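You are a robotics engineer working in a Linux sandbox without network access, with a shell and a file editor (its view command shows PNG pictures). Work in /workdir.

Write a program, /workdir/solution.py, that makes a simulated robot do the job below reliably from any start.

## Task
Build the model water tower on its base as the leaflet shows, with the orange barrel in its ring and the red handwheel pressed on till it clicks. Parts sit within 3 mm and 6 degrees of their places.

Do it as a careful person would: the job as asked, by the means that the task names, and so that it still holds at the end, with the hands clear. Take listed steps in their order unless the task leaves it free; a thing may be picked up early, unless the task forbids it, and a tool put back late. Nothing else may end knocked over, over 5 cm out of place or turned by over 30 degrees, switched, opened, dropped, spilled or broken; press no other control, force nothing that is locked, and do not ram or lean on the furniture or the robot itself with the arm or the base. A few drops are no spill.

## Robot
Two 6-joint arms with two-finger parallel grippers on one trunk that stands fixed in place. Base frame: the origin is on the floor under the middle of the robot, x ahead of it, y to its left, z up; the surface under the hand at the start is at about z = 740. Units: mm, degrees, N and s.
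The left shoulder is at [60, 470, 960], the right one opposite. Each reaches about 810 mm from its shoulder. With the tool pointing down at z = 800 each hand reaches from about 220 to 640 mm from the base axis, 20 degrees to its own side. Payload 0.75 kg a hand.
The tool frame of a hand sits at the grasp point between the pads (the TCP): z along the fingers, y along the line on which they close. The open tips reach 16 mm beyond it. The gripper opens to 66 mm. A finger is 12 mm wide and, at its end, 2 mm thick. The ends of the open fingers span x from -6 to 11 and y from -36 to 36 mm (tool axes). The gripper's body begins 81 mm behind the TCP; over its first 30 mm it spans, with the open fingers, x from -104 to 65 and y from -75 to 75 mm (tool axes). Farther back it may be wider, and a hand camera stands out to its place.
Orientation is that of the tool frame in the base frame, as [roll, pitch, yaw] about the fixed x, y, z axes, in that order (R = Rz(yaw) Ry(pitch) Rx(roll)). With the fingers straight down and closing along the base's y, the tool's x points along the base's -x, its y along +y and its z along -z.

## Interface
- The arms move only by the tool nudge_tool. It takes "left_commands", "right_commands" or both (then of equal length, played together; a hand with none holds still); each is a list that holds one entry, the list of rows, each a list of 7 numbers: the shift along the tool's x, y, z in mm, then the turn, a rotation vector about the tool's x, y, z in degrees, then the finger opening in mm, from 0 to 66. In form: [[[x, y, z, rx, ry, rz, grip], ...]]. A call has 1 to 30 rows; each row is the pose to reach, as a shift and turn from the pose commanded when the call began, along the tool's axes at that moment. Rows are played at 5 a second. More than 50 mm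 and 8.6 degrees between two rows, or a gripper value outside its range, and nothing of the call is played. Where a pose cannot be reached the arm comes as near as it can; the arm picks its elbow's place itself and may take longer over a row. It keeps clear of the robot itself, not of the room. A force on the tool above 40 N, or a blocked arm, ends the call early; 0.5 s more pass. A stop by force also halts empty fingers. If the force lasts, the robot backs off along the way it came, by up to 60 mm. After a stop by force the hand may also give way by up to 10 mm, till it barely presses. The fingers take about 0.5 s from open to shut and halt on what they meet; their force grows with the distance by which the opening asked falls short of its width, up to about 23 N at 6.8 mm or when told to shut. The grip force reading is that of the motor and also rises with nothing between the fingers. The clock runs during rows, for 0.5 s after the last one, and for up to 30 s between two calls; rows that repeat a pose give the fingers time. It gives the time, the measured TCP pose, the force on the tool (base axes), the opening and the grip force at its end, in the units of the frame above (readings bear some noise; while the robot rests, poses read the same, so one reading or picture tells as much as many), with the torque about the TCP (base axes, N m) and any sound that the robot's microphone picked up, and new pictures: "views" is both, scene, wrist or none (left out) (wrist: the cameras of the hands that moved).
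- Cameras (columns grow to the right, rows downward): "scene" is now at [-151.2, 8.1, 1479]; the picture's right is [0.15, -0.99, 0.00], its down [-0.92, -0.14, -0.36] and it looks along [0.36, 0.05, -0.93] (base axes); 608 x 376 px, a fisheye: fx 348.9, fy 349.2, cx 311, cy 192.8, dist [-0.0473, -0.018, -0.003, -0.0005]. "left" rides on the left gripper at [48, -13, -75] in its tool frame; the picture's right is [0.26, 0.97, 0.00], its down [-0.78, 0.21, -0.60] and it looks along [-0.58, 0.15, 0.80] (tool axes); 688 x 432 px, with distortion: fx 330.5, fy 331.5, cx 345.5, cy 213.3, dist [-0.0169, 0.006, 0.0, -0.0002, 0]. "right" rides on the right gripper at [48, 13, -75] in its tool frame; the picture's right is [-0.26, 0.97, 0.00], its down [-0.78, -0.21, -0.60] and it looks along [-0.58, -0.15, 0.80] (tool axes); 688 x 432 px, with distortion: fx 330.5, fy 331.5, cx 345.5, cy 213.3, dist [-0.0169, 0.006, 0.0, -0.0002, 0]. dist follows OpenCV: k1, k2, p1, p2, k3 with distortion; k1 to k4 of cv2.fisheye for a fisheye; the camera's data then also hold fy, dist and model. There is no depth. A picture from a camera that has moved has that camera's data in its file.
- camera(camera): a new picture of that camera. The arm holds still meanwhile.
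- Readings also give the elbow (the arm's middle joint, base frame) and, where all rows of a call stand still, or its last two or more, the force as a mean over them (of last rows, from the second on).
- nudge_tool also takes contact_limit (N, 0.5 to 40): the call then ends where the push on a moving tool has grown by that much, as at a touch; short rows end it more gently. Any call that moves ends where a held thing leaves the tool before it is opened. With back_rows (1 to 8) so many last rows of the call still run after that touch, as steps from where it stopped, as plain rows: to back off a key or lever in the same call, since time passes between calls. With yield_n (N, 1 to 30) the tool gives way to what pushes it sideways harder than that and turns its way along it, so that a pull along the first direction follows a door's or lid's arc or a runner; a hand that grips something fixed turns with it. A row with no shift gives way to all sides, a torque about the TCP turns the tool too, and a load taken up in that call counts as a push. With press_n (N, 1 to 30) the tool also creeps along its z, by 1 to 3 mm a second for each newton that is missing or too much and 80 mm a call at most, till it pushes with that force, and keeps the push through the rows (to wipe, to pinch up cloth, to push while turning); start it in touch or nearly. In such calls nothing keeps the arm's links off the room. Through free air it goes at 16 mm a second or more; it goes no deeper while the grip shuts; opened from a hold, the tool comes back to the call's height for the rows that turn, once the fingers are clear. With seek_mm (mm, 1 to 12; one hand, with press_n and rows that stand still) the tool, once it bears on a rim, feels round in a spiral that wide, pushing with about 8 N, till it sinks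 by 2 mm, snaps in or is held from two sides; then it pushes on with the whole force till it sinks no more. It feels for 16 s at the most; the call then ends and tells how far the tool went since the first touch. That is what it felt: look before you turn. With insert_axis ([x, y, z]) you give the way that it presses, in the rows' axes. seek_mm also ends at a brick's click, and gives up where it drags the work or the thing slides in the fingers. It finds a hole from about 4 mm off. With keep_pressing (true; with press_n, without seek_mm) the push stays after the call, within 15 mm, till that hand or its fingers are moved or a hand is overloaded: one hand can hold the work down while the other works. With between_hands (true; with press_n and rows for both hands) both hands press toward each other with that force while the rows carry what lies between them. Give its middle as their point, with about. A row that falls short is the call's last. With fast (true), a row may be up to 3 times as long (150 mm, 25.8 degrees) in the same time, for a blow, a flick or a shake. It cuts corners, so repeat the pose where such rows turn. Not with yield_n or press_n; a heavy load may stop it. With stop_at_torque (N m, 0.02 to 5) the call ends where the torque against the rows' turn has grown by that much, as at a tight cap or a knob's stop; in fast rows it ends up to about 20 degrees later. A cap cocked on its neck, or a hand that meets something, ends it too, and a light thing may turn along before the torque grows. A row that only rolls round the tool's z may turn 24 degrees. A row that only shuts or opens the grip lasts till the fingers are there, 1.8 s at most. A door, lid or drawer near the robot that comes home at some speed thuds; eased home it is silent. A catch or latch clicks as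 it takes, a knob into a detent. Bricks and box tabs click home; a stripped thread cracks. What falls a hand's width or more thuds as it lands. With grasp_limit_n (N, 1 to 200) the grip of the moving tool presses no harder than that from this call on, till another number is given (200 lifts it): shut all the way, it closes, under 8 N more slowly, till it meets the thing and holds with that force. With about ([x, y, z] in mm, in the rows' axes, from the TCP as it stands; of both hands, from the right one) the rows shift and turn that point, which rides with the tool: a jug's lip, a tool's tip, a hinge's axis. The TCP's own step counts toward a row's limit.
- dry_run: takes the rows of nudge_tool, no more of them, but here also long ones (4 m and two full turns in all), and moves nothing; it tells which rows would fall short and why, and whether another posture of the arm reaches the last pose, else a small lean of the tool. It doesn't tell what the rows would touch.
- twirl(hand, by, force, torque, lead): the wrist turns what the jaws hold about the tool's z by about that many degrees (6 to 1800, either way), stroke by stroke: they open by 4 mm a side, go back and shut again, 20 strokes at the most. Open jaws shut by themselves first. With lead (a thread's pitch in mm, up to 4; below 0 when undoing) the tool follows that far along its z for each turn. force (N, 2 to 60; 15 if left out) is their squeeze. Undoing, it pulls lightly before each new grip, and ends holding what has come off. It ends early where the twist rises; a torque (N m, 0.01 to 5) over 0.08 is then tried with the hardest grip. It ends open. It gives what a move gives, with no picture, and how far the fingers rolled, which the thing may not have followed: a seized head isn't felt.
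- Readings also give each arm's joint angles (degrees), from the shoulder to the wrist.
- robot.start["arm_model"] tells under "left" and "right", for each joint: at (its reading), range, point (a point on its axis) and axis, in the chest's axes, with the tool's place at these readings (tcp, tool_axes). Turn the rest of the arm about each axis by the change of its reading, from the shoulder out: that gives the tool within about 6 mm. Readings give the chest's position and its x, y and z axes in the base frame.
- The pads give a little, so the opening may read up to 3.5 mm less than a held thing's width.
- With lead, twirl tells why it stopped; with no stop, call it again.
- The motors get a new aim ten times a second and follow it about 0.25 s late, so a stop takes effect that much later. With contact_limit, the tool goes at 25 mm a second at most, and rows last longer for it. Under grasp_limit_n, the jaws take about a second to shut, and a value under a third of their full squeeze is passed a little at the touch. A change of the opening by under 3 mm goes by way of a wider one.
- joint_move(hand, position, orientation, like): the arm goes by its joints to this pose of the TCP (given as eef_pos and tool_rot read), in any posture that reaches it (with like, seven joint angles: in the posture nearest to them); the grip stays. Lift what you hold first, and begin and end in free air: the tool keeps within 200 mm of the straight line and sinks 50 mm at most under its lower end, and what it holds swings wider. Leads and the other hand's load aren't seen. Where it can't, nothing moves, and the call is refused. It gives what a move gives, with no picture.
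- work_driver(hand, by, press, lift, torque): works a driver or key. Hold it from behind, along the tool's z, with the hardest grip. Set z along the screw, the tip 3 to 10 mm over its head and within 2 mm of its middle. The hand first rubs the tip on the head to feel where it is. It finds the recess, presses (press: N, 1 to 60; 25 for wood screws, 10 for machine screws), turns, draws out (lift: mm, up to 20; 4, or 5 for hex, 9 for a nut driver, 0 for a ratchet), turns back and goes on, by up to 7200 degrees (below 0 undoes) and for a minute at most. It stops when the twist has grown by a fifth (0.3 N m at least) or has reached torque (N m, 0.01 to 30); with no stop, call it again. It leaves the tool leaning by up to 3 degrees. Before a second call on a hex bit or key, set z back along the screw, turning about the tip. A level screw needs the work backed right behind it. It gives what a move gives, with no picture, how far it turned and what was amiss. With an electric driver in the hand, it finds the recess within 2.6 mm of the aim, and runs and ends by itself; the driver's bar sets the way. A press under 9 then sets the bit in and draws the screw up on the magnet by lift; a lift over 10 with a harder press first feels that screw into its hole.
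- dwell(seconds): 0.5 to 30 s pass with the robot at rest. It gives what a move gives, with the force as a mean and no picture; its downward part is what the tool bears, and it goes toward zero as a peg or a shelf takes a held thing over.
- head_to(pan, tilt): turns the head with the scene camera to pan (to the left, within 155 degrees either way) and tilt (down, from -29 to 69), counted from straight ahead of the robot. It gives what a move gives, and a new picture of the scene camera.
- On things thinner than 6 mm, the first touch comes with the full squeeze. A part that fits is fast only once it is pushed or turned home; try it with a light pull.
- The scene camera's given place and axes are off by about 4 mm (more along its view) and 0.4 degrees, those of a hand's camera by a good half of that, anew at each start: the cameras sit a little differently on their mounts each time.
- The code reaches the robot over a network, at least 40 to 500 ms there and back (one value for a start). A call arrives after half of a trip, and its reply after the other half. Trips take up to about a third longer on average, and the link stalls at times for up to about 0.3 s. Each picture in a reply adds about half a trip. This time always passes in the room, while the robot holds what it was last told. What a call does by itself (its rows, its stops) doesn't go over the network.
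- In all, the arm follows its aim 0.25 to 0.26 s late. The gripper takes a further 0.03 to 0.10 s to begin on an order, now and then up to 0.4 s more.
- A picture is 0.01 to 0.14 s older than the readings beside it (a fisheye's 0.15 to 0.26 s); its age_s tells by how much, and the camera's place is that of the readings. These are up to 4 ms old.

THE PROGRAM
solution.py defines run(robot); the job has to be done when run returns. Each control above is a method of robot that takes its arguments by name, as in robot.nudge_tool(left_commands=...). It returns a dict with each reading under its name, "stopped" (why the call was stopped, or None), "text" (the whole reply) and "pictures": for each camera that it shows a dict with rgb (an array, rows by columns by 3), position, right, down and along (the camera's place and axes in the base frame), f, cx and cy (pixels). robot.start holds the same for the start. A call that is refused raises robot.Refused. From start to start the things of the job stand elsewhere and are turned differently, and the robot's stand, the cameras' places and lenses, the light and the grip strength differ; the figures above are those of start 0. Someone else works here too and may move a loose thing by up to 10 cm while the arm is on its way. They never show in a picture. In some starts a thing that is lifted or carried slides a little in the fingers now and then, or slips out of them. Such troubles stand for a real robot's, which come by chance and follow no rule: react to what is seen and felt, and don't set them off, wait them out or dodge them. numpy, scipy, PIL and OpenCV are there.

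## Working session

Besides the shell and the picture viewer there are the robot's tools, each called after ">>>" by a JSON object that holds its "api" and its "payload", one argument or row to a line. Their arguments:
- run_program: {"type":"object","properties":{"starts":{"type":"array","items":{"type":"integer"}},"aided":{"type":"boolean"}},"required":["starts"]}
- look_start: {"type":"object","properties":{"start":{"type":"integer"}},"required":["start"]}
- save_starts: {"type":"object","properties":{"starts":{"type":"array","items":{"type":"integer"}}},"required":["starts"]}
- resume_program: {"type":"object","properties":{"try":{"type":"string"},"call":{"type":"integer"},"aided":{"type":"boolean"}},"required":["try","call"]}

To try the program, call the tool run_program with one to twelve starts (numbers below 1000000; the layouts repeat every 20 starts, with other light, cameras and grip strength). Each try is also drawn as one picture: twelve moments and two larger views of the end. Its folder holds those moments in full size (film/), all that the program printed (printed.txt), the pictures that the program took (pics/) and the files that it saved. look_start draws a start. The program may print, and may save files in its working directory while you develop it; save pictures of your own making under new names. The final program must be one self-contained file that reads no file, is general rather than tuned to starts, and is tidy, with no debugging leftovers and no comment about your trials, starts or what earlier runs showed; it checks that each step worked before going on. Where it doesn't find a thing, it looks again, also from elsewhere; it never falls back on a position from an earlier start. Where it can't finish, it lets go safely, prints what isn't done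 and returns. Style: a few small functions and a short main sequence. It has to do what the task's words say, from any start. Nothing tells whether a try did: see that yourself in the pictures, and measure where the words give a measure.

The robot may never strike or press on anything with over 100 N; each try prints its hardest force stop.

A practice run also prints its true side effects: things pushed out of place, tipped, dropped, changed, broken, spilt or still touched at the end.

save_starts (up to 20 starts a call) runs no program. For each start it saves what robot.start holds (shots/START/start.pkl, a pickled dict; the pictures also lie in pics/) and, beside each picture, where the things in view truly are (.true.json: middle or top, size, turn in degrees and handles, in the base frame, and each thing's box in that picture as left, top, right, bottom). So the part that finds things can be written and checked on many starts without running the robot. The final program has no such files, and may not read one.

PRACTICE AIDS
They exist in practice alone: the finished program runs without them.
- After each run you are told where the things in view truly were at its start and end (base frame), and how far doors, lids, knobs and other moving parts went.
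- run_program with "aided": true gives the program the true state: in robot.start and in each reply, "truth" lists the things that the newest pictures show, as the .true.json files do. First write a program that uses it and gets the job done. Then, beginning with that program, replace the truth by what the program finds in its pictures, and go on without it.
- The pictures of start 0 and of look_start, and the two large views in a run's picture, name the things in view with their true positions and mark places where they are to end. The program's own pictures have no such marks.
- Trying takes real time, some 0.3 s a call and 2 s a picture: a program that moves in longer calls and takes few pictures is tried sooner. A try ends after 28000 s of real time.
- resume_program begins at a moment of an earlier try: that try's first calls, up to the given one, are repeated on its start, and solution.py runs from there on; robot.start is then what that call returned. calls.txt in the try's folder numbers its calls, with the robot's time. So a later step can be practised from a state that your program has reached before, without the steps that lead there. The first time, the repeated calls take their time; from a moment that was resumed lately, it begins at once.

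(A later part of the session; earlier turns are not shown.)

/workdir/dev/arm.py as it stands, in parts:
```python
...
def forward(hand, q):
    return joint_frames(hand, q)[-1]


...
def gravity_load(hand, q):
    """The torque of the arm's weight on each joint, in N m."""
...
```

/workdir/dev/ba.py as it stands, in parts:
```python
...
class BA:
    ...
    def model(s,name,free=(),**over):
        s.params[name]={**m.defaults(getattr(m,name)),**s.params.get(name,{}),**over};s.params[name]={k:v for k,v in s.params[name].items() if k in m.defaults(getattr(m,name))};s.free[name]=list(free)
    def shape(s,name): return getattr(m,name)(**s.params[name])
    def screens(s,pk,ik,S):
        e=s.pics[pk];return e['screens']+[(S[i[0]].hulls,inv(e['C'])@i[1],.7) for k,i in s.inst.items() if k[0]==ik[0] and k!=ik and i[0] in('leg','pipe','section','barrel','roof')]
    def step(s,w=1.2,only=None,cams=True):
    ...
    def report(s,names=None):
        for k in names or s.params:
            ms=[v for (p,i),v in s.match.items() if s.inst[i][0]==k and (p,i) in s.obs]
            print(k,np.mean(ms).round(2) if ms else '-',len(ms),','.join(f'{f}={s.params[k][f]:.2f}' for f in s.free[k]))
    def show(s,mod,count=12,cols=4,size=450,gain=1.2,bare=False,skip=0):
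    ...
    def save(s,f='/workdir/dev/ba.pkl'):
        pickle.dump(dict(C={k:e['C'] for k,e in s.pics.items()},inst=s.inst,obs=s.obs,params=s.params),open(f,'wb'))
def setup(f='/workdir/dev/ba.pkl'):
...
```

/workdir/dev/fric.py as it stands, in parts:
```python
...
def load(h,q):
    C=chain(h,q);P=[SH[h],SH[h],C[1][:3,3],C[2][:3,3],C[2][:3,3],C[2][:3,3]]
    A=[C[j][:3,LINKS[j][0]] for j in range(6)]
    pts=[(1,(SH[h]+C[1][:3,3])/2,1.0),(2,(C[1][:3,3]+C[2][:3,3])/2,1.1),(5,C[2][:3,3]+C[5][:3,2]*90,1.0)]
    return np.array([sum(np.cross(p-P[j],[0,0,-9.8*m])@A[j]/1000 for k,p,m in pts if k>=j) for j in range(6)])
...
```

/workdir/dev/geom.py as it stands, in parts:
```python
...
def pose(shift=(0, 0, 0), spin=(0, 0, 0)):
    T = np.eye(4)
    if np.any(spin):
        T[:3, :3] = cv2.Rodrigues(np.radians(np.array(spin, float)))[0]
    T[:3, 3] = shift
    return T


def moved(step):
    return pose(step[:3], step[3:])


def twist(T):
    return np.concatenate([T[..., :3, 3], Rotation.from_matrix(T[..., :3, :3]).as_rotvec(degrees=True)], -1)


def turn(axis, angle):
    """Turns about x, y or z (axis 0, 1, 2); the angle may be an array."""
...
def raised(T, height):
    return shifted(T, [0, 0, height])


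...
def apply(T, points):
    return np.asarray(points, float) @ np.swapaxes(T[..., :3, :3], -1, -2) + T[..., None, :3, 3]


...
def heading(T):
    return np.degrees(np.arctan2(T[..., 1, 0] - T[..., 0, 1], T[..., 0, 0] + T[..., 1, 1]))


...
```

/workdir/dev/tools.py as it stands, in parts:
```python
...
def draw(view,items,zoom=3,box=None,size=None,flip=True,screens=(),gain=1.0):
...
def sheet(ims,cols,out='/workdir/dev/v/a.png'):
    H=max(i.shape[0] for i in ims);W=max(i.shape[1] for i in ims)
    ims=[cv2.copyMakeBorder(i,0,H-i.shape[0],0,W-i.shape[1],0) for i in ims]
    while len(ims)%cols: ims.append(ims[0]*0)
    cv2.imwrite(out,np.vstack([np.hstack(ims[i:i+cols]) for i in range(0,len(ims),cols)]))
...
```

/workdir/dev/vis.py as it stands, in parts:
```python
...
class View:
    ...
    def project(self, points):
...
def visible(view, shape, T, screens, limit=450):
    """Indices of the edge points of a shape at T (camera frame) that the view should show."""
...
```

```bash
cd /workdir/dev; cat > ba2.py <<'EOF'
from ba import *
B=setup()
B.cam_sd=np.array([8,8,8,2,2,2.])
B.obs=[o for o in B.obs if B.inst[o[1]][0] in('base','rack','leg','pipe') and (B.pics[o[0]]['h']=='left' or B.pics[o[0]]['tag']=='base' and B.inst[o[1]][0]=='base')]
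for pk,e in B.pics.items():
    if e['h']=='right' and e['tag']=='base':
        O=B.inst[pk[0],'base'][1];T,_,mt,c=fit(e['view'],B.shape('base'),inv(e['C'])@O,np.diag([4,4,4,1,1,1.])**2,e['screens']);e['C']=O@inv(T)
B.model('rack','lx p z0 z1 o m py po pm pz ay ao am al az w ax px'.split())
B.model('leg','a c c0 c1 zs r zt rt top'.split())
B.model('pipe','r top c cz'.split())
B.model('base','z0 zs so sm sh sk zo oo om oh ok ly zl la lo lm lh lk rx ry zr ro rm vx vy vw zv sr zp pr pz p'.split())
for w in (2.5,2.5,2,2,1.6,1.6,1.2,1.2,1,1,1,1): B.step(w)
B.report(['rack','leg','pipe','base']);B.save('ba2.pkl')
for k,i in B.inst.items():
    if i[0] in('rack','leg','pipe','base'): print(k,twist(inv(i[2])@i[1]))
B.show('leg',12,6,500)
EOF
time python ba2.py 2>&1 | tail -62
```

```text
rack 0.68 50 lx=75.02,p=53.06,z0=7.78,z1=26.08,o=10.61,m=6.86,py=59.67,po=11.96,pm=6.27,pz=26.05,ay=-40.43,ao=7.75,am=4.06,al=9.08,az=26.13,w=109.76,ax=-0.04,px=-0.08
leg 0.46 154 a=5.01,c=5.01,c0=44.83,c1=50.13,zs=107.44,r=2.93,zt=115.07,rt=1.12,top=118.11
pipe 0.75 31 r=4.93,top=138.60,c=-0.13,cz=-0.06
base 0.71 46 z0=17.20,zs=33.31,so=10.32,sm=10.58,sh=5.17,sk=1.33,zo=31.29,oo=10.57,om=6.54,oh=5.22,ok=1.53,ly=-58.62,zl=27.32,la=9.04,lo=6.10,lm=5.60,lh=2.42,lk=1.46,rx=-74.17,ry=-35.12,zr=22.89,ro=14.71,rm=11.50,vx=73.89,vy=-30.01,vw=10.93,zv=32.44,sr=2.86,zp=41.23,pr=2.08,pz=21.39,p=36.08
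(3, 'base') [-0.81  0.33  0.01  0.32  0.06  0.37]
(3, 'pipe') [ 0.19 -0.28 -0.    0.53 -0.04  4.49]
(3, 'rack') [-0.1   0.16  2.7  -0.   -0.45  0.15]
(3, 'leg 1') [-0.   -0.3  -0.68  0.42  0.   -0.3 ]
(3, 'leg 2') [ 0.02  0.01 -0.73  0.57  0.03 -0.07]
(3, 'leg 3') [ 0.19 -0.02 -0.72  0.49 -0.    0.21]
(3, 'leg 4') [ 0.04  0.32 -0.62  0.56  0.12 -0.65]
(9, 'base') [-0.78  0.31  0.08  0.28 -0.17  0.26]
(9, 'pipe') [-0.26 -0.12 -0.01  0.5   0.05  0.8 ]
(9, 'leg 1') [ 0.37  0.2  -0.7   0.35  0.2   0.17]
(9, 'leg 2') [ 0.27  0.12 -0.64  0.52 -0.06 -0.08]
(9, 'leg 3') [ 0.46 -0.17 -0.63  0.48  0.01 -0.  ]
(9, 'leg 4') [-0.1   0.43 -0.61  0.4  -0.07  0.79]
(9, 'rack') [-0.23  0.21  2.46  0.06 -0.38  0.14]
(13, 'base') [-0.48  0.21 -0.08  0.1   0.22  0.13]
(13, 'pipe') [-0.05  0.01 -0.01  0.39  0.06 -1.89]
(13, 'rack') [-0.02  0.31  2.67  0.03 -0.35 -0.03]
(13, 'leg 1') [-0.06  0.33 -0.5   0.54  0.09  0.3 ]
(13, 'leg 2') [ 0.05  0.06 -0.61  0.37  0.01 -0.21]
(13, 'leg 3') [ 0.13 -0.08 -0.78  0.33 -0.01 -0.36]
(13, 'leg 4') [ 0.32 -0.06 -0.8   0.34 -0.11 -0.22]
real	0m26.668s
user	0m37.143s
sys	0m1.606s
```

View /workdir/dev/v/a.png

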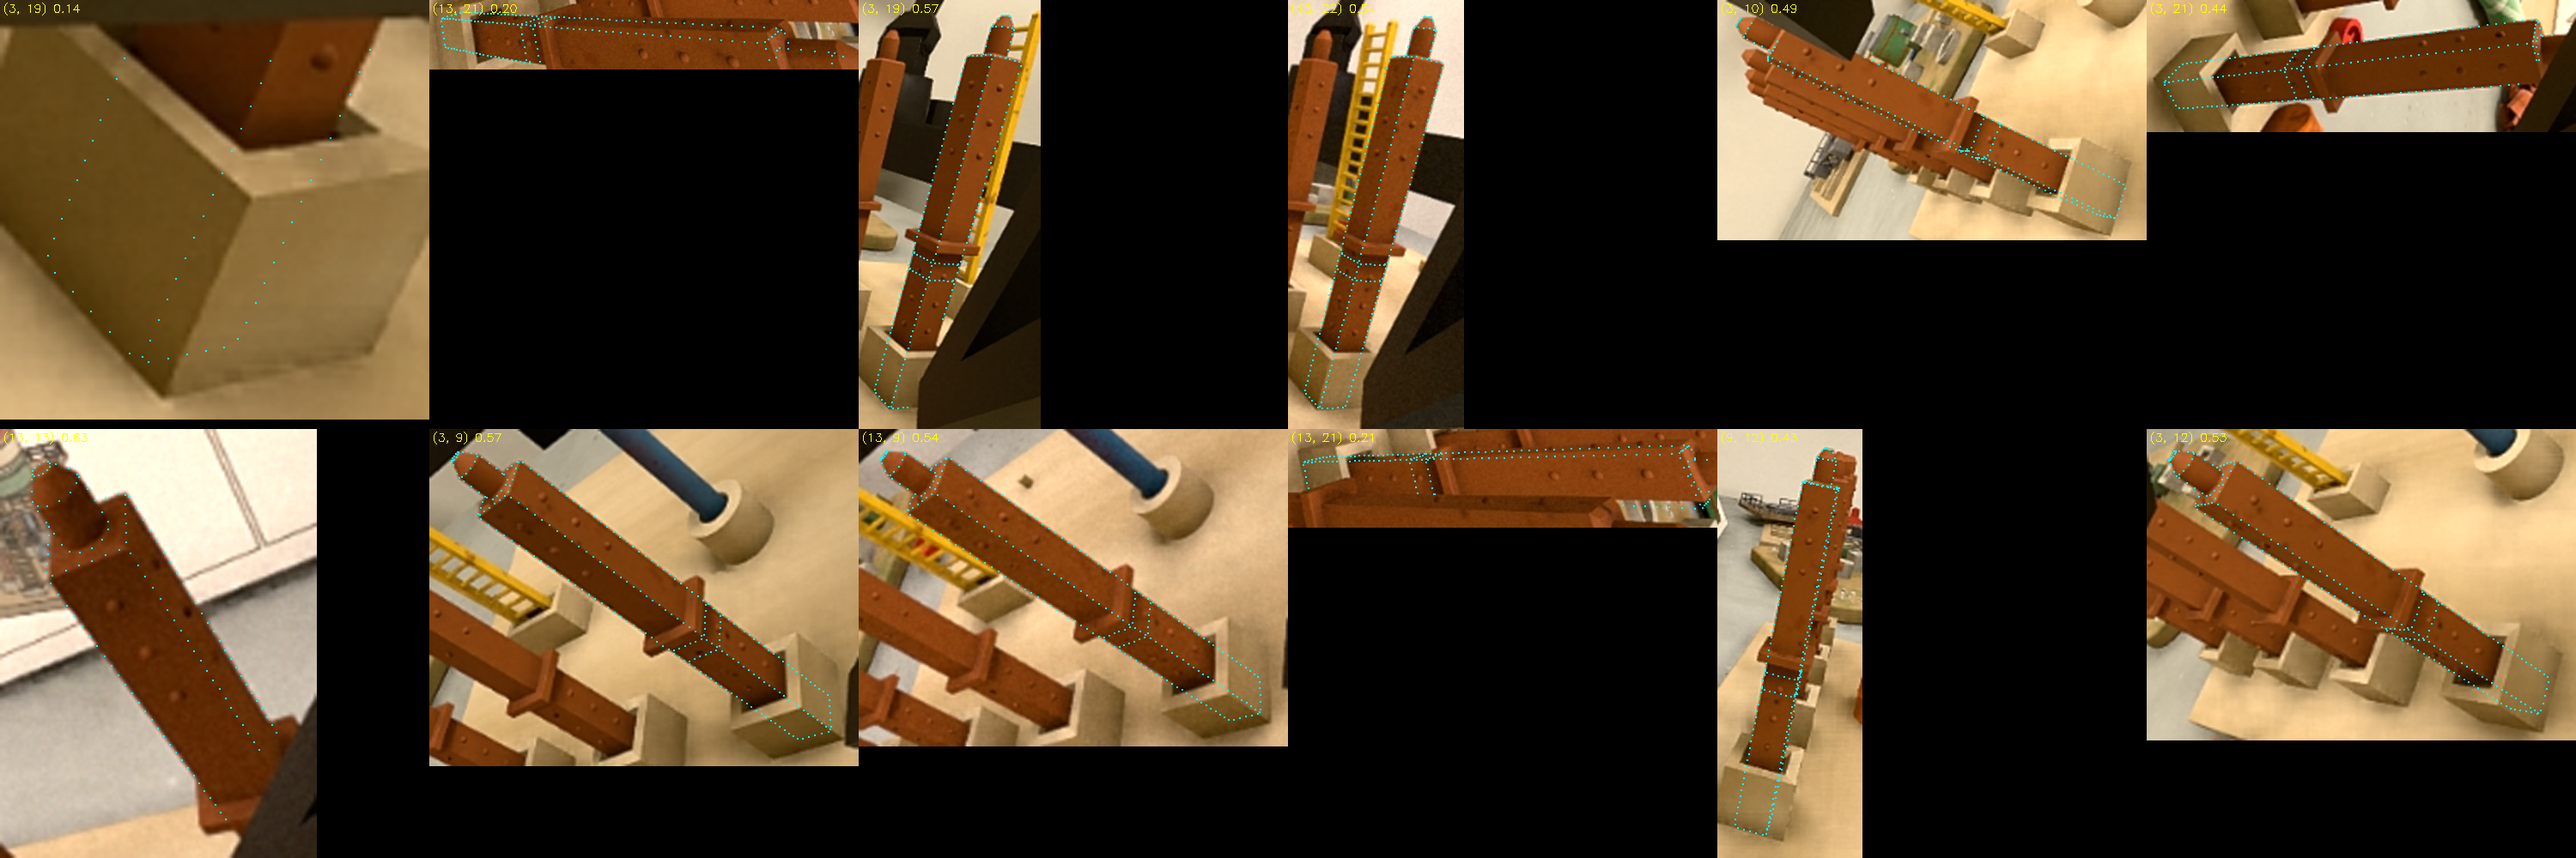

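```bash
cd /workdir/dev; sed -i "s/if k\[0\]==ik\[0\] and k!=ik and i\[0\] in('leg','pipe','section','barrel','roof')\]/if k[0]==ik[0] and k!=ik and i[0] in('leg','pipe','section','barrel','roof')]+[(S['rack'].hulls,inv(e['C'])@s.inst[ik[0],'rack'][1],0.)]*(s.inst[ik][0] in('leg','pipe','ladder'))/" ba.py
cat > ba3.py <<'EOF'
from ba import *
B=setup('ba2.pkl')
B.cam_sd=np.array([8,8,8,2,2,2.])
B.model('rack','lx p o m py po pm ay ao am al w ax px'.split(),z0=8,z1=26,pz=26,az=26)
B.model('leg','a c c0 c1 zs r zt rt'.split(),c=8,c0=49.5,c1=52,zs=103.4,zt=111,top=114)
B.model('pipe','r c cz'.split(),top=137,c=1.5,cz=1.5)
B.params['base']={}
B.model('base','z0 zs so sh zo oo om oh ok ly zl la lo lh rx ry zr ro rm vx vy vw zv sr p'.split())
for k,i in B.inst.items():
    if i[0] in('rack','leg','pipe','base'):
        i[1][2,3]=i[2][2,3]=748 if i[0] in('leg','pipe') else 740;i[3][2]=.05
        if i[0] in('rack','base'): i[3][3]=i[3][4]=.02;i[1][:3,:3]=turn(2,heading(i[1]))[:3,:3]
for pk,e in B.pics.items():
    if e['h']=='left' or e['tag']=='base': e['C']=raised(e['C'],-2.5)
for w in (2.5,2.5,2.5,2,2,1.6,1.6,1.2,1.2,1,1,1,1,1,1): B.step(w)
B.report(['rack','leg','pipe','base']);B.save('ba3.pkl')
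for k,i in B.inst.items():
    if i[0] in('rack','leg','pipe','base'): print(k,twist(inv(i[2])@i[1]))
S=B.shape
ims=[]
for pk,box in [((13,22),(60,100,400,400)),((13,15),(200,20,500,330)),((3,9),(250,0,550,300)),((9,4),(200,50,500,350))]:
    e=B.pics[pk];ims.append(draw(e['view'],[(S(i[0]),inv(e['C'])@i[1]) for k,i in B.inst.items() if k[0]==pk[0] and i[0] in('rack','leg','pipe','base')],box=box,size=800,screens=e['screens']))
sheet(ims,2)
EOF
time python ba3.py 2>&1 | tail -62
```

```text
rack 0.68 50 lx=74.80,p=52.92,o=10.60,m=6.81,py=59.51,po=11.95,pm=6.23,ay=-40.31,ao=7.73,am=4.02,al=9.03,w=109.40,ax=-0.04,px=-0.08
leg 0.61 152 a=4.98,c=7.73,c0=50.46,c1=52.86,zs=103.42,r=2.93,zt=111.01,rt=1.14
pipe 0.85 30 r=4.92,c=1.49,cz=1.59
base 0.73 46 z0=15.23,zs=31.27,so=10.33,sh=5.19,zo=29.22,oo=10.52,om=6.49,oh=5.20,ok=1.54,ly=-58.30,zl=25.21,la=8.99,lo=6.06,lh=2.44,rx=-73.75,ry=-34.89,zr=20.71,ro=14.65,rm=11.44,vx=73.50,vy=-29.91,vw=10.88,zv=30.49,sr=2.86,p=35.87
(3, 'base') [-1.74  0.09 -0.12  0.   -0.02  0.37]
(3, 'pipe') [ 0.5  -0.21 -0.01 -0.05 -0.08 10.9 ]
(3, 'rack') [ 0.04  0.03  0.11 -0.04  0.    0.13]
(3, 'leg 1') [ 0.34 -0.26 -0.04 -0.01 -0.05  0.1 ]
(3, 'leg 2') [ 0.25 -0.2  -0.04 -0.03 -0.06 -0.07]
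(3, 'leg 3') [ 0.2  -0.07  0.02  0.   -0.05  0.13]
(3, 'leg 4') [-0.    0.16  0.08  0.05  0.02 -0.4 ]
(9, 'base') [-1.89  0.53 -0.1  -0.01 -0.02  0.29]
(9, 'pipe') [ 0.12  0.   -0.01  0.03 -0.07  1.46]
(9, 'leg 1') [ 0.92  0.17 -0.05  0.01 -0.02  0.13]
(9, 'leg 2') [ 0.42  0.02 -0.02  0.09 -0.15  0.18]
(9, 'leg 3') [ 0.58 -0.15  0.05  0.09 -0.11 -0.03]
(9, 'leg 4') [-0.36  0.48  0.1   0.05 -0.05  0.95]
(9, 'rack') [-0.1  -0.02  0.03 -0.02 -0.    0.18]
(13, 'base') [-0.64 -0.6  -0.06  0.02 -0.01  0.2 ]
(13, 'pipe') [ 0.28  0.17  0.    0.   -0.04 -2.4 ]
(13, 'rack') [ 0.16  0.19  0.07 -0.01  0.    0.  ]
(13, 'leg 1') [ 0.38 -0.05 -0.02 -0.04 -0.06  0.07]
(13, 'leg 2') [ 0.29 -0.11 -0.02 -0.08 -0.11 -0.08]
(13, 'leg 3') [ 0.15 -0.11  0.   -0.05 -0.1   0.03]
(13, 'leg 4') [ 0.03 -0.06  0.03 -0.01 -0.1  -0.6 ]
real	0m28.129s
user	0m42.146s
sys	0m1.397s
```

View /workdir/dev/v/a.png

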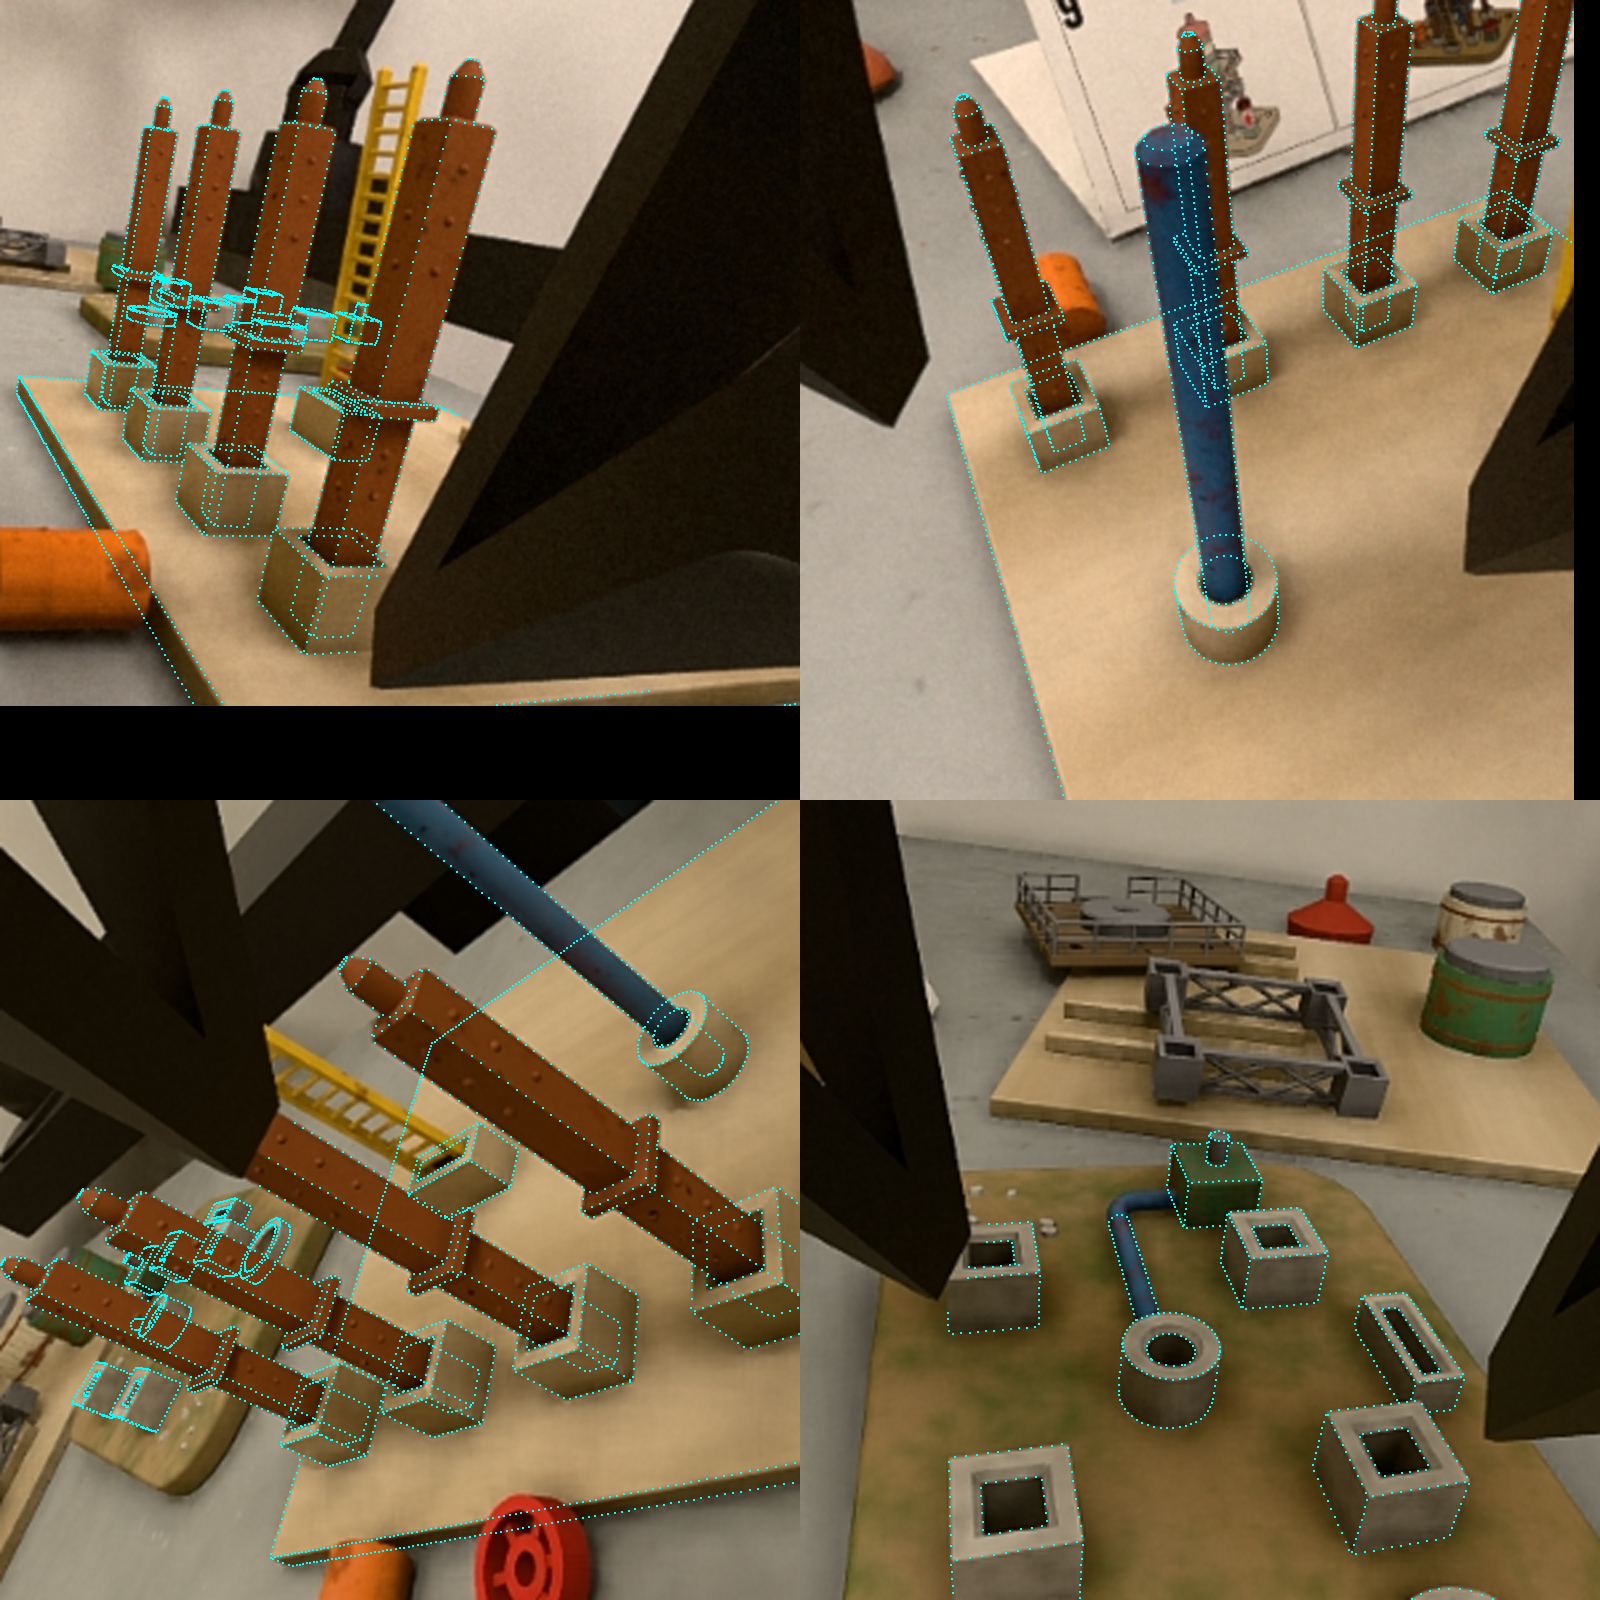

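```bash
cd /workdir/dev; cat > cal3.py <<'EOF'
from ba import *
from scipy.optimize import least_squares
B=setup('ba3.pkl')
def fk(h,q,p,extra):
    qq=q+p[:6]+p[6:12]*SAG*gravity_load(h,q)
    T=pose(SHOULDER[h])@moved(p[18:24])
    for j,(axis,link) in enumerate(LINKS):
        T=T@turn(axis,qq[j])@pose(np.add(link,[0,0,{1:p[24],2:p[25]}.get(j,0)]))
    return T@MOUNT[h]@moved(p[12:18])
base_sd=np.r_[[.9,.8,.8,2.6,2,2.8],[1e-3,.3,.6,.2,.2,1e-3],[1.8,1.8,2.2,.2,.2,.2]]
for name,ex in [('plain',[1e-3]*8),('shift',[5,5,5,1e-3,1e-3,1e-3,1e-3,1e-3]),('pose',[5,5,5,1,1,1e-3,1e-3,1e-3]),('pose+len',[5,5,5,1,1,1e-3,3,3])]:
  print(name)
  for n in (3,9,13):
    for h in ['left']:
        E=[e for k,e in B.pics.items() if k[0]==n and e['h']==h and sum(o[0]==k for o in B.obs)>0]
        sd=np.r_[base_sd,ex];w=np.array([.5,.5,.5,.15,.15,.15])
        def res(p): return np.r_[np.concatenate([twist(inv(fk(h,e['q'][h],p,0)@inv(MOUNT[h]))@e['C']@inv(MOUNT[h]))/w for e in E]),p/sd]
        r=least_squares(res,np.zeros(26),loss='soft_l1',f_scale=2);R=(r.fun[:-26].reshape(-1,6)*w)
        print(n,h,'rms',np.sqrt((R**2).mean(0)),'J',r.x[:6],'sag',r.x[7:11],'eye',r.x[12:18],'sh',r.x[18:])
EOF
python cal3.py; python - <<'EOF'
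import pickle
for n in (3,9,13):
    s=pickle.load(open(f'/workdir/shots/{n}/start.pkl','rb'));print({k:v for k,v in s.items() if 'chest' in k})
EOF
```

```text
plain
3 left rms [0.94 0.88 1.59 0.35 0.51 0.19] J [ 1.69 -0.26  0.48 -3.51  1.39  0.33] sag [ 0.06 -0.71 -0.28  0.39] eye [ 0.58  2.05  3.95 -0.1  -0.17 -0.13] sh [ 0.  0.  0. -0.  0.  0.  0.  0.]
9 left rms [0.89 0.61 0.55 0.15 0.18 0.09] J [ 0.98 -0.03  0.18 -2.12  0.34  1.25] sag [-0.2   0.04 -0.26  0.12] eye [ 0.86  2.2  -4.79 -0.39 -0.05 -0.04] sh [ 0.  0.  0. -0.  0.  0. -0. -0.]
13 left rms [2.3  2.19 0.98 0.28 0.31 0.21] J [ 0.26 -1.71  1.23 -2.37 -3.17 -0.68] sag [ 0.5   0.75  0.88 -0.21] eye [-2.07  0.3   2.26 -0.12  0.03  0.04] sh [-0.  0. -0. -0.  0.  0. -0. -0.]
shift
3 left rms [0.86 0.56 1.1  0.19 0.18 0.1 ] J [ 0.98 -0.61  0.93 -3.49  1.08 -0.24] sag [ 0.11 -0.49  0.23 -0.05] eye [-0.45  2.62  3.91 -0.08 -0.04 -0.03] sh [ 6.3   3.14  0.72 -0.    0.    0.   -0.   -0.  ]
9 left rms [0.4  0.41 0.47 0.11 0.15 0.07] J [ 0.69 -0.61  0.5  -2.12  0.33  1.01] sag [-0.02  0.2  -0.09 -0.05] eye [ 0.31  2.16 -5.28 -0.41  0.01  0.01] sh [ 3.45  1.12 -1.5  -0.    0.    0.   -0.   -0.  ]
13 left rms [0.32 0.3  0.62 0.08 0.1  0.06] J [ 0.71 -0.34  0.28 -2.29 -2.74 -0.35] sag [ 0.05  0.04  0.03 -0.04] eye [-1.91  0.92  3.02 -0.03  0.01  0.03] sh [-8.05  1.78  0.19 -0.    0.    0.   -0.   -0.  ]
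pose
3 left rms [0.32 0.28 0.27 0.06 0.07 0.06] J [ 1.14 -0.61  0.41 -3.23  1.14 -0.08] sag [-0.04  0.27  0.12 -0.02] eye [ 0.16  2.7   3.42 -0.01 -0.05 -0.04] sh [ 5.93  1.99  0.07 -0.33  0.39  0.   -0.   -0.  ]
9 left rms [0.3  0.32 0.22 0.08 0.12 0.07] J [ 0.69 -0.16  0.47 -2.07  0.27  1.  ] sag [0.02 0.21 0.1  0.02] eye [ 0.23  2.29 -5.18 -0.34  0.06  0.05] sh [ 3.31  1.36 -1.09 -0.37 -0.3   0.   -0.   -0.  ]
13 left rms [0.24 0.26 0.26 0.08 0.08 0.06] J [ 0.72 -0.13  0.03 -2.21 -2.8  -0.35] sag [ 0.01  0.35  0.11 -0.03] eye [-1.83  0.8   3.11 -0.03  0.03  0.04] sh [-8.09  1.86  0.73 -0.22 -0.02  0.   -0.   -0.  ]
pose+len
3 left rms [0.26 0.18 0.21 0.07 0.07 0.06] J [ 1.14 -0.6   0.52 -3.24  1.17 -0.08] sag [-0.07 -0.02  0.05 -0.02] eye [ 0.17  2.98  2.89 -0.02 -0.04 -0.03] sh [ 6.71  1.31 -0.11 -0.24  0.47  0.   -0.75 -1.08]
9 left rms [0.23 0.26 0.19 0.08 0.12 0.07] J [ 0.72 -0.21  0.52 -2.06  0.29  1.03] sag [0.05 0.04 0.03 0.05] eye [ 0.33  2.45 -5.59 -0.35  0.05  0.04] sh [ 3.7   0.62 -0.59 -0.31 -0.22  0.   -1.05 -0.41]
13 left rms [0.19 0.15 0.23 0.07 0.08 0.06] J [ 0.72  0.04  0.06 -2.22 -2.76 -0.35] sag [-0.12  0.1   0.03 -0.03] eye [-1.87  1.2   2.4  -0.04  0.04  0.05] sh [-7.41  1.28  0.12 -0.15  0.05  0.   -0.58 -1.32]
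{'chest position': [0.2, -0.0, 960.0], 'chest axes': [[1.0, 0.0, 0.0], [0.0, 1.0, 0.0], [0.0, 0.0, 1.0]]}
{'chest position': [-0.0, 0.0, 960.1], 'chest axes': [[1.0, 0.0, 0.0], [0.0, 1.0, 0.0], [0.0, 0.0, 1.0]]}
{'chest position': [0.1, -0.0, 959.9], 'chest axes': [[1.0, 0.0, 0.0], [0.0, 1.0, 0.0], [0.0, 0.0, 1.0]]}
```

```bash
cd /workdir/dev; cat > ba4.py <<'EOF'
from ba import *
B=setup('ba3.pkl')
B.cam_sd=np.array([8,8,8,2,2,2.])
B.model('rack','p o m py po pm ay ao am al ax px z1 pz az'.split(),lx=75,w=110)
B.model('leg','c c0 c1 zs r zt rt top'.split(),a=5)
B.model('pipe','r c cz top'.split())
B.model('base','z0 zs so sh zo oo om oh ok ly zl la lo lh rx ry zr ro rm vx vy vw zv sr'.split(),p=36)
for w in (1.2,)*14: B.step(w)
B.report(['rack','leg','pipe','base']);B.save('ba4.pkl')
EOF
python ba4.py
cat > cal4.py <<'EOF'
from ba import *
from scipy.optimize import least_squares
B=setup('ba4.pkl')
def fk(h,q,p,G):
    qq=q+p[:6]+p[6:12]*SAG*gravity_load(h,q)
    T=G@pose(SHOULDER[h])@moved(p[18:24])
    for j,(axis,link) in enumerate(LINKS):
        T=T@turn(axis,qq[j])@pose(np.add(link,[0,0,{1:p[24],2:p[25]}.get(j,0)]))
    return T@MOUNT[h]@moved(p[12:18])
z=1e-3
for name,sag,ex in [('common',[z]*6,[z]*8),('common sag',[z,.3,.6,.2,.2,z],[z]*8),('own',[z]*6,[5,5,5,1,1,z,z,z]),('own sag',[z,.3,.6,.2,.2,z],[5,5,5,1,1,z,z,z]),('own len',[z]*6,[5,5,5,1,1,z,3,3])]:
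  print(name)
  for n in (3,9,13):
        E={h:[e for k,e in B.pics.items() if k[0]==n and e['h']==h and sum(o[0]==k for o in B.obs)>0] for h in HANDS}
        sd=np.r_[[.9,.8,.8,2.6,2,2.8],sag,[1.8,1.8,2.2,.2,.2,.2],ex];w=np.array([.3,.3,.3,.1,.1,.1]);O=pose((0,0,740))
        def res(p):
            G=O@moved(p[52:])@inv(O)
            return np.r_[np.concatenate([twist(inv(fk(h,e['q'][h],p[26*i:],G)@inv(MOUNT[h]))@e['C']@inv(MOUNT[h]))/w for i,h in enumerate(HANDS) for e in E[h]]),p[:52]/np.r_[sd,sd],p[52:]/20]
        r=least_squares(res,np.zeros(58),loss='soft_l1',f_scale=2);R=(r.fun[:-58].reshape(-1,6)*w);k=len(E['left'])
        print(n,round(r.cost),'rms',np.sqrt((R[:k]**2).mean(0)),np.sqrt((R[k:]**2).mean(0))[:3],'G',r.x[52:],*([r.x[18:23],r.x[44:49]] if 'own' in name else []),*([r.x[7:11],r.x[33:37]] if 'sag' in name else []),r.x[24:26] if 'len' in name else '')
EOF
python cal4.py
```

```text
rack 0.7 50 p=53.20,o=10.64,m=6.88,py=59.82,po=12.00,pm=6.29,ay=-40.51,ao=7.76,am=4.06,al=9.09,ax=-0.19,px=-0.25,z1=26.33,pz=26.30,az=26.37
leg 0.63 152 c=7.78,c0=50.97,c1=53.28,zs=104.16,r=2.95,zt=111.79,rt=1.08,top=114.86
pipe 0.86 30 r=4.95,c=1.51,cz=1.60,top=137.84
base 0.75 46 z0=15.22,zs=31.33,so=10.37,sh=5.22,zo=29.27,oo=10.55,om=6.53,oh=5.22,ok=1.54,ly=-58.52,zl=25.22,la=9.04,lo=6.07,lh=2.46,rx=-74.04,ry=-35.02,zr=20.74,ro=14.69,rm=11.50,vx=73.78,vy=-30.01,vw=10.92,zv=30.53,sr=2.86
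common
3 86 rms [0.36 0.3  0.26 0.06 0.08 0.07] [0.61 0.46 0.53] G [-4.47  1.94  1.63 -0.17  0.42 -0.98] 
9 101 rms [0.3  0.25 0.32 0.14 0.17 0.1 ] [0.29 0.24 0.33] G [-2.17  1.06 -0.64  0.08  0.21 -0.43] 
13 61 rms [0.32 0.23 0.24 0.08 0.08 0.08] [0.38 0.17 0.46] G [-7.    1.09  1.56 -0.14 -0.06  0.24] 
common sag
3 82 rms [0.36 0.28 0.23 0.06 0.08 0.07] [0.69 0.32 0.56] G [-4.62  2.11  1.46 -0.16  0.43 -1.  ] [ 0.11 -0.18 -0.02 -0.03] [-0.31  0.14  0.01  0.03] 
9 82 rms [0.29 0.27 0.26 0.13 0.15 0.08] [0.12 0.25 0.26] G [-1.79  1.04 -1.43  0.09  0.25 -0.34] [ 0.19 -0.43 -0.37 -0.01] [ 0.19  0.68  0.13 -0.02] 
13 58 rms [0.32 0.23 0.24 0.07 0.08 0.07] [0.35 0.16 0.33] G [-7.01  1.08  1.92 -0.15 -0.07  0.24] [-0.03  0.04  0.04  0.04] [-0.29  0.45  0.11  0.02] 
own
3 47 rms [0.34 0.27 0.22 0.06 0.07 0.06] [0.09 0.15 0.27] G [-2.32  0.26  1.2  -0.05  0.21 -0.39] [ 3.39  1.98  0.29 -0.11  0.28] [-3.56 -1.96 -0.21 -0.05 -0.25] 
9 54 rms [0.27 0.26 0.28 0.09 0.1  0.07] [0.1  0.1  0.12] G [-1.82 -0.22  0.08  0.01  0.16 -0.25] [ 1.01  1.39  0.15 -0.21 -0.34] [-1.12 -1.41 -0.14  0.12  0.35] 
13 45 rms [0.3  0.21 0.23 0.08 0.08 0.07] [0.15 0.07 0.2 ] G [-6.    0.91  0.74 -0.04 -0.13  0.38] [ 0.47  0.48  0.46 -0.05  0.16] [-0.85 -0.43 -0.41 -0.23 -0.1 ] 
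own sag
3 44 rms [0.32 0.24 0.22 0.07 0.07 0.06] [0.1  0.09 0.25] G [-2.57  0.02  1.62 -0.08  0.25 -0.4 ] [ 3.41  2.3   0.22 -0.03  0.27] [-3.6  -2.3  -0.12 -0.08 -0.24] [ 0.03 -0.27 -0.06 -0.03] [-0.07 -0.36 -0.05  0.06] 
9 53 rms [0.26 0.25 0.27 0.1  0.1  0.07] [0.1  0.1  0.11] G [-1.96 -0.16 -0.02  0.02  0.2  -0.24] [ 0.99  1.33  0.18 -0.2  -0.34] [-1.11 -1.34 -0.18  0.08  0.35] [ 0.03 -0.21 -0.08  0.08] [-0.03  0.04 -0.02 -0.08] 
13 45 rms [0.29 0.22 0.23 0.08 0.08 0.07] [0.13 0.08 0.18] G [-6.08  0.88  0.97 -0.04 -0.13  0.39] [ 0.47  0.57  0.52 -0.06  0.15] [-0.84 -0.51 -0.46 -0.26 -0.09] [-0.06  0.04 -0.02  0.04] [-0.06 -0.09 -0.02 -0.05] 
own len
3 38 rms [0.29 0.17 0.19 0.05 0.07 0.06] [0.09 0.11 0.27] G [-2.51  0.34  1.45 -0.09  0.17 -0.36] [ 3.29  2.4   0.2  -0.11  0.27] [-3.48 -2.38 -0.1   0.01 -0.24] [0.89 0.65]
9 50 rms [0.25 0.24 0.24 0.09 0.1  0.07] [0.07 0.09 0.11] G [-2.04 -0.05 -0.67  0.06  0.13 -0.24] [ 0.99  1.91  0.31 -0.29 -0.35] [-1.11 -1.92 -0.35  0.07  0.36] [0.63 0.45]
13 38 rms [0.23 0.16 0.22 0.08 0.08 0.07] [0.13 0.1  0.18] G [-5.63  1.78  0.68 -0.05 -0.15  0.45] [ 0.25 -0.    0.47 -0.07  0.15] [-0.6   0.11 -0.42 -0.2  -0.09] [0.86 0.43]
```

```bash
cd /workdir/dev
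cat > ba5.py <<'EOF'
from ba import *
from scipy.optimize import least_squares
B=setup('ba4.pkl');O=pose((0,0,740));C0={}
def fk(h,q,p,G): return G@forward(h,q+p[:6])@MOUNT[h]@moved(p[6:12])
for n in (3,9,13):
    E={h:[e for k,e in B.pics.items() if k[0]==n and e['h']==h and sum(o[0]==k for o in B.obs)>0] for h in HANDS}
    sd=np.r_[[.9,.8,.8,2.6,2,2.8],[1.8,1.8,2.2,.2,.2,.2]];w=np.array([.3,.3,.3,.1,.1,.1])
    def res(p):
        G=O@moved(p[24:])@inv(O)
        return np.r_[np.concatenate([twist(inv(fk(h,e['q'][h],p[12*i:],G)@inv(MOUNT[h]))@e['C']@inv(MOUNT[h]))/w for i,h in enumerate(HANDS) for e in E[h]]),p[:24]/np.r_[sd,sd],p[24:]/20]
    p=least_squares(res,np.zeros(30),loss='soft_l1',f_scale=2).x
    for k,e in B.pics.items():
        if k[0]==n and e['h']=='right' and e['tag']!='base': e['C']=fk('right',e['q']['right'],p[12:],O@moved(p[24:])@inv(O))
S={k:B.shape(k) for k in B.params}
for ik,I in B.inst.items():
    mod=I[0]
    if mod in('base','rack','leg','pipe'): continue
    L=[]
    for pk,e in B.pics.items():
        T=inv(e['C'])@I[1]
        if pk[0]==ik[0] and T[2,3]>40 and norm(T[:3,3])<(330 if mod in('ladder','platform','frame') else 260) and len(visible(e['view'],S[mod],T,e['screens']))>40: L.append((e['tag']!=ik[1],norm(T[:3,3]),pk))
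    L.sort();sd=np.array(I[3])+[1,1,1,0,0,0];cov=np.diag(sd**2)
    for _,_,pk in L:
        e=B.pics[pk];T,inf,mt,c=fit(e['view'],S[mod],inv(e['C'])@I[1],cov,B.screens(pk,ik,S))
        if mt>.25: I[1]=e['C']@T;cov=inv(inv(cov)+inf)+np.diag([.7,.7,.7,.5,.5,.5])**2;B.obs.append((pk,ik))
    print(ik,len(L),round(mt,2),twist(inv(I[2])@I[1]))
B.save('ba5.pkl')
ims=[]
for pk,ik in [((9,28),'frame'),((9,29),'frame'),((9,30),'platform'),((9,31),'platform'),((9,32),'green'),((9,33),'green'),((9,37),'roof'),((13,20),'wheel'),((3,19),'wheel')]:
    e=B.pics[pk];I=B.inst[pk[0],ik];T=inv(e['C'])@I[1];P=e['view'].project(apply(T,S[I[0]].corners));box=np.r_[np.maximum(P.min(0)-8,0),np.minimum(P.max(0)+8,e['view'].size)].astype(int)
    ims.append(draw(e['view'],[(S[I[0]],pose((0,0,-999)))],box=box,size=620,gain=1.6 if e['h']=='right' else 1.2))
sheet(ims,3)
EOF
python ba5.py
```

```text
(3, 'frame') 3 0.42 [-0.9  -0.18  1.05 -0.28  0.28  0.23]
(3, 'platform') 5 0.35 [-0.76 -3.1  -0.31 -1.79 -0.27  0.52]
(3, 'ladder') 13 0.5 [ 0.59 -4.62  0.92 -3.62 -0.6   0.89]
(3, 'green') 3 0.33 [ 1.85  0.08  1.94  0.65 -0.58  0.84]
(3, 'cream') 5 0.28 [-0.28  0.79  2.09  0.57  2.88 -0.52]
(3, 'roof') 5 0.55 [-2.2  -2.54  0.78  1.71 13.83 -1.76]
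(3, 'barrel') 4 0.47 [-0.66  0.28 -0.8   0.42  0.9   6.1 ]
(3, 'wheel') 6 0.63 [ 0.33  0.83  0.69 13.04 -1.68  2.12]
(9, 'frame') 6 0.45 [ 0.43 -0.4   2.63 -5.78 -3.55 -0.11]
(9, 'platform') 3 0.37 [-0.63  2.55  1.18  0.01 -0.44  0.09]
(9, 'ladder') 12 0.53 [ 0.36 -4.08  1.53 -3.29  0.04  1.13]
(9, 'green') 3 0.35 [ 0.6  -0.22  2.98 -1.04 -1.11 -2.26]
(9, 'cream') 4 0.36 [1.01 0.46 4.14 1.4  1.44 0.44]
(9, 'roof') 4 0.5 [-1.16  0.8   2.13  3.55  2.99  2.91]
(9, 'barrel') 6 0.72 [ 0.06  0.86  1.18  0.36 -0.46 -8.01]
(9, 'wheel') 2 0.7 [-0.68  0.25  0.57 -0.02 -0.05 -0.38]
(13, 'frame') 7 0.59 [ 1.75 -2.17  0.92 -0.5   0.86  0.34]
(13, 'platform') 3 0.28 [-0.   -1.24 -1.52 -2.33  0.34  0.95]
(13, 'ladder') 12 0.38 [ 0.99 -5.09  1.71 -4.01 -0.96  0.2 ]
(13, 'green') 5 0.33 [-0.05 -0.9   2.27 -1.86 -1.34 -0.05]
(13, 'cream') 2 0.42 [-1.99  0.73  3.29 -1.82  0.92  0.88]
(13, 'roof') 3 0.67 [-3.46 -3.45  1.44 -0.76  0.26  0.63]
(13, 'barrel') 5 0.46 [ 0.35  0.01 -0.59  0.32 -0.18 12.17]
(13, 'wheel') 8 0.77 [ 0.49 -0.78  0.89 -0.58  0.46 -0.87]
```

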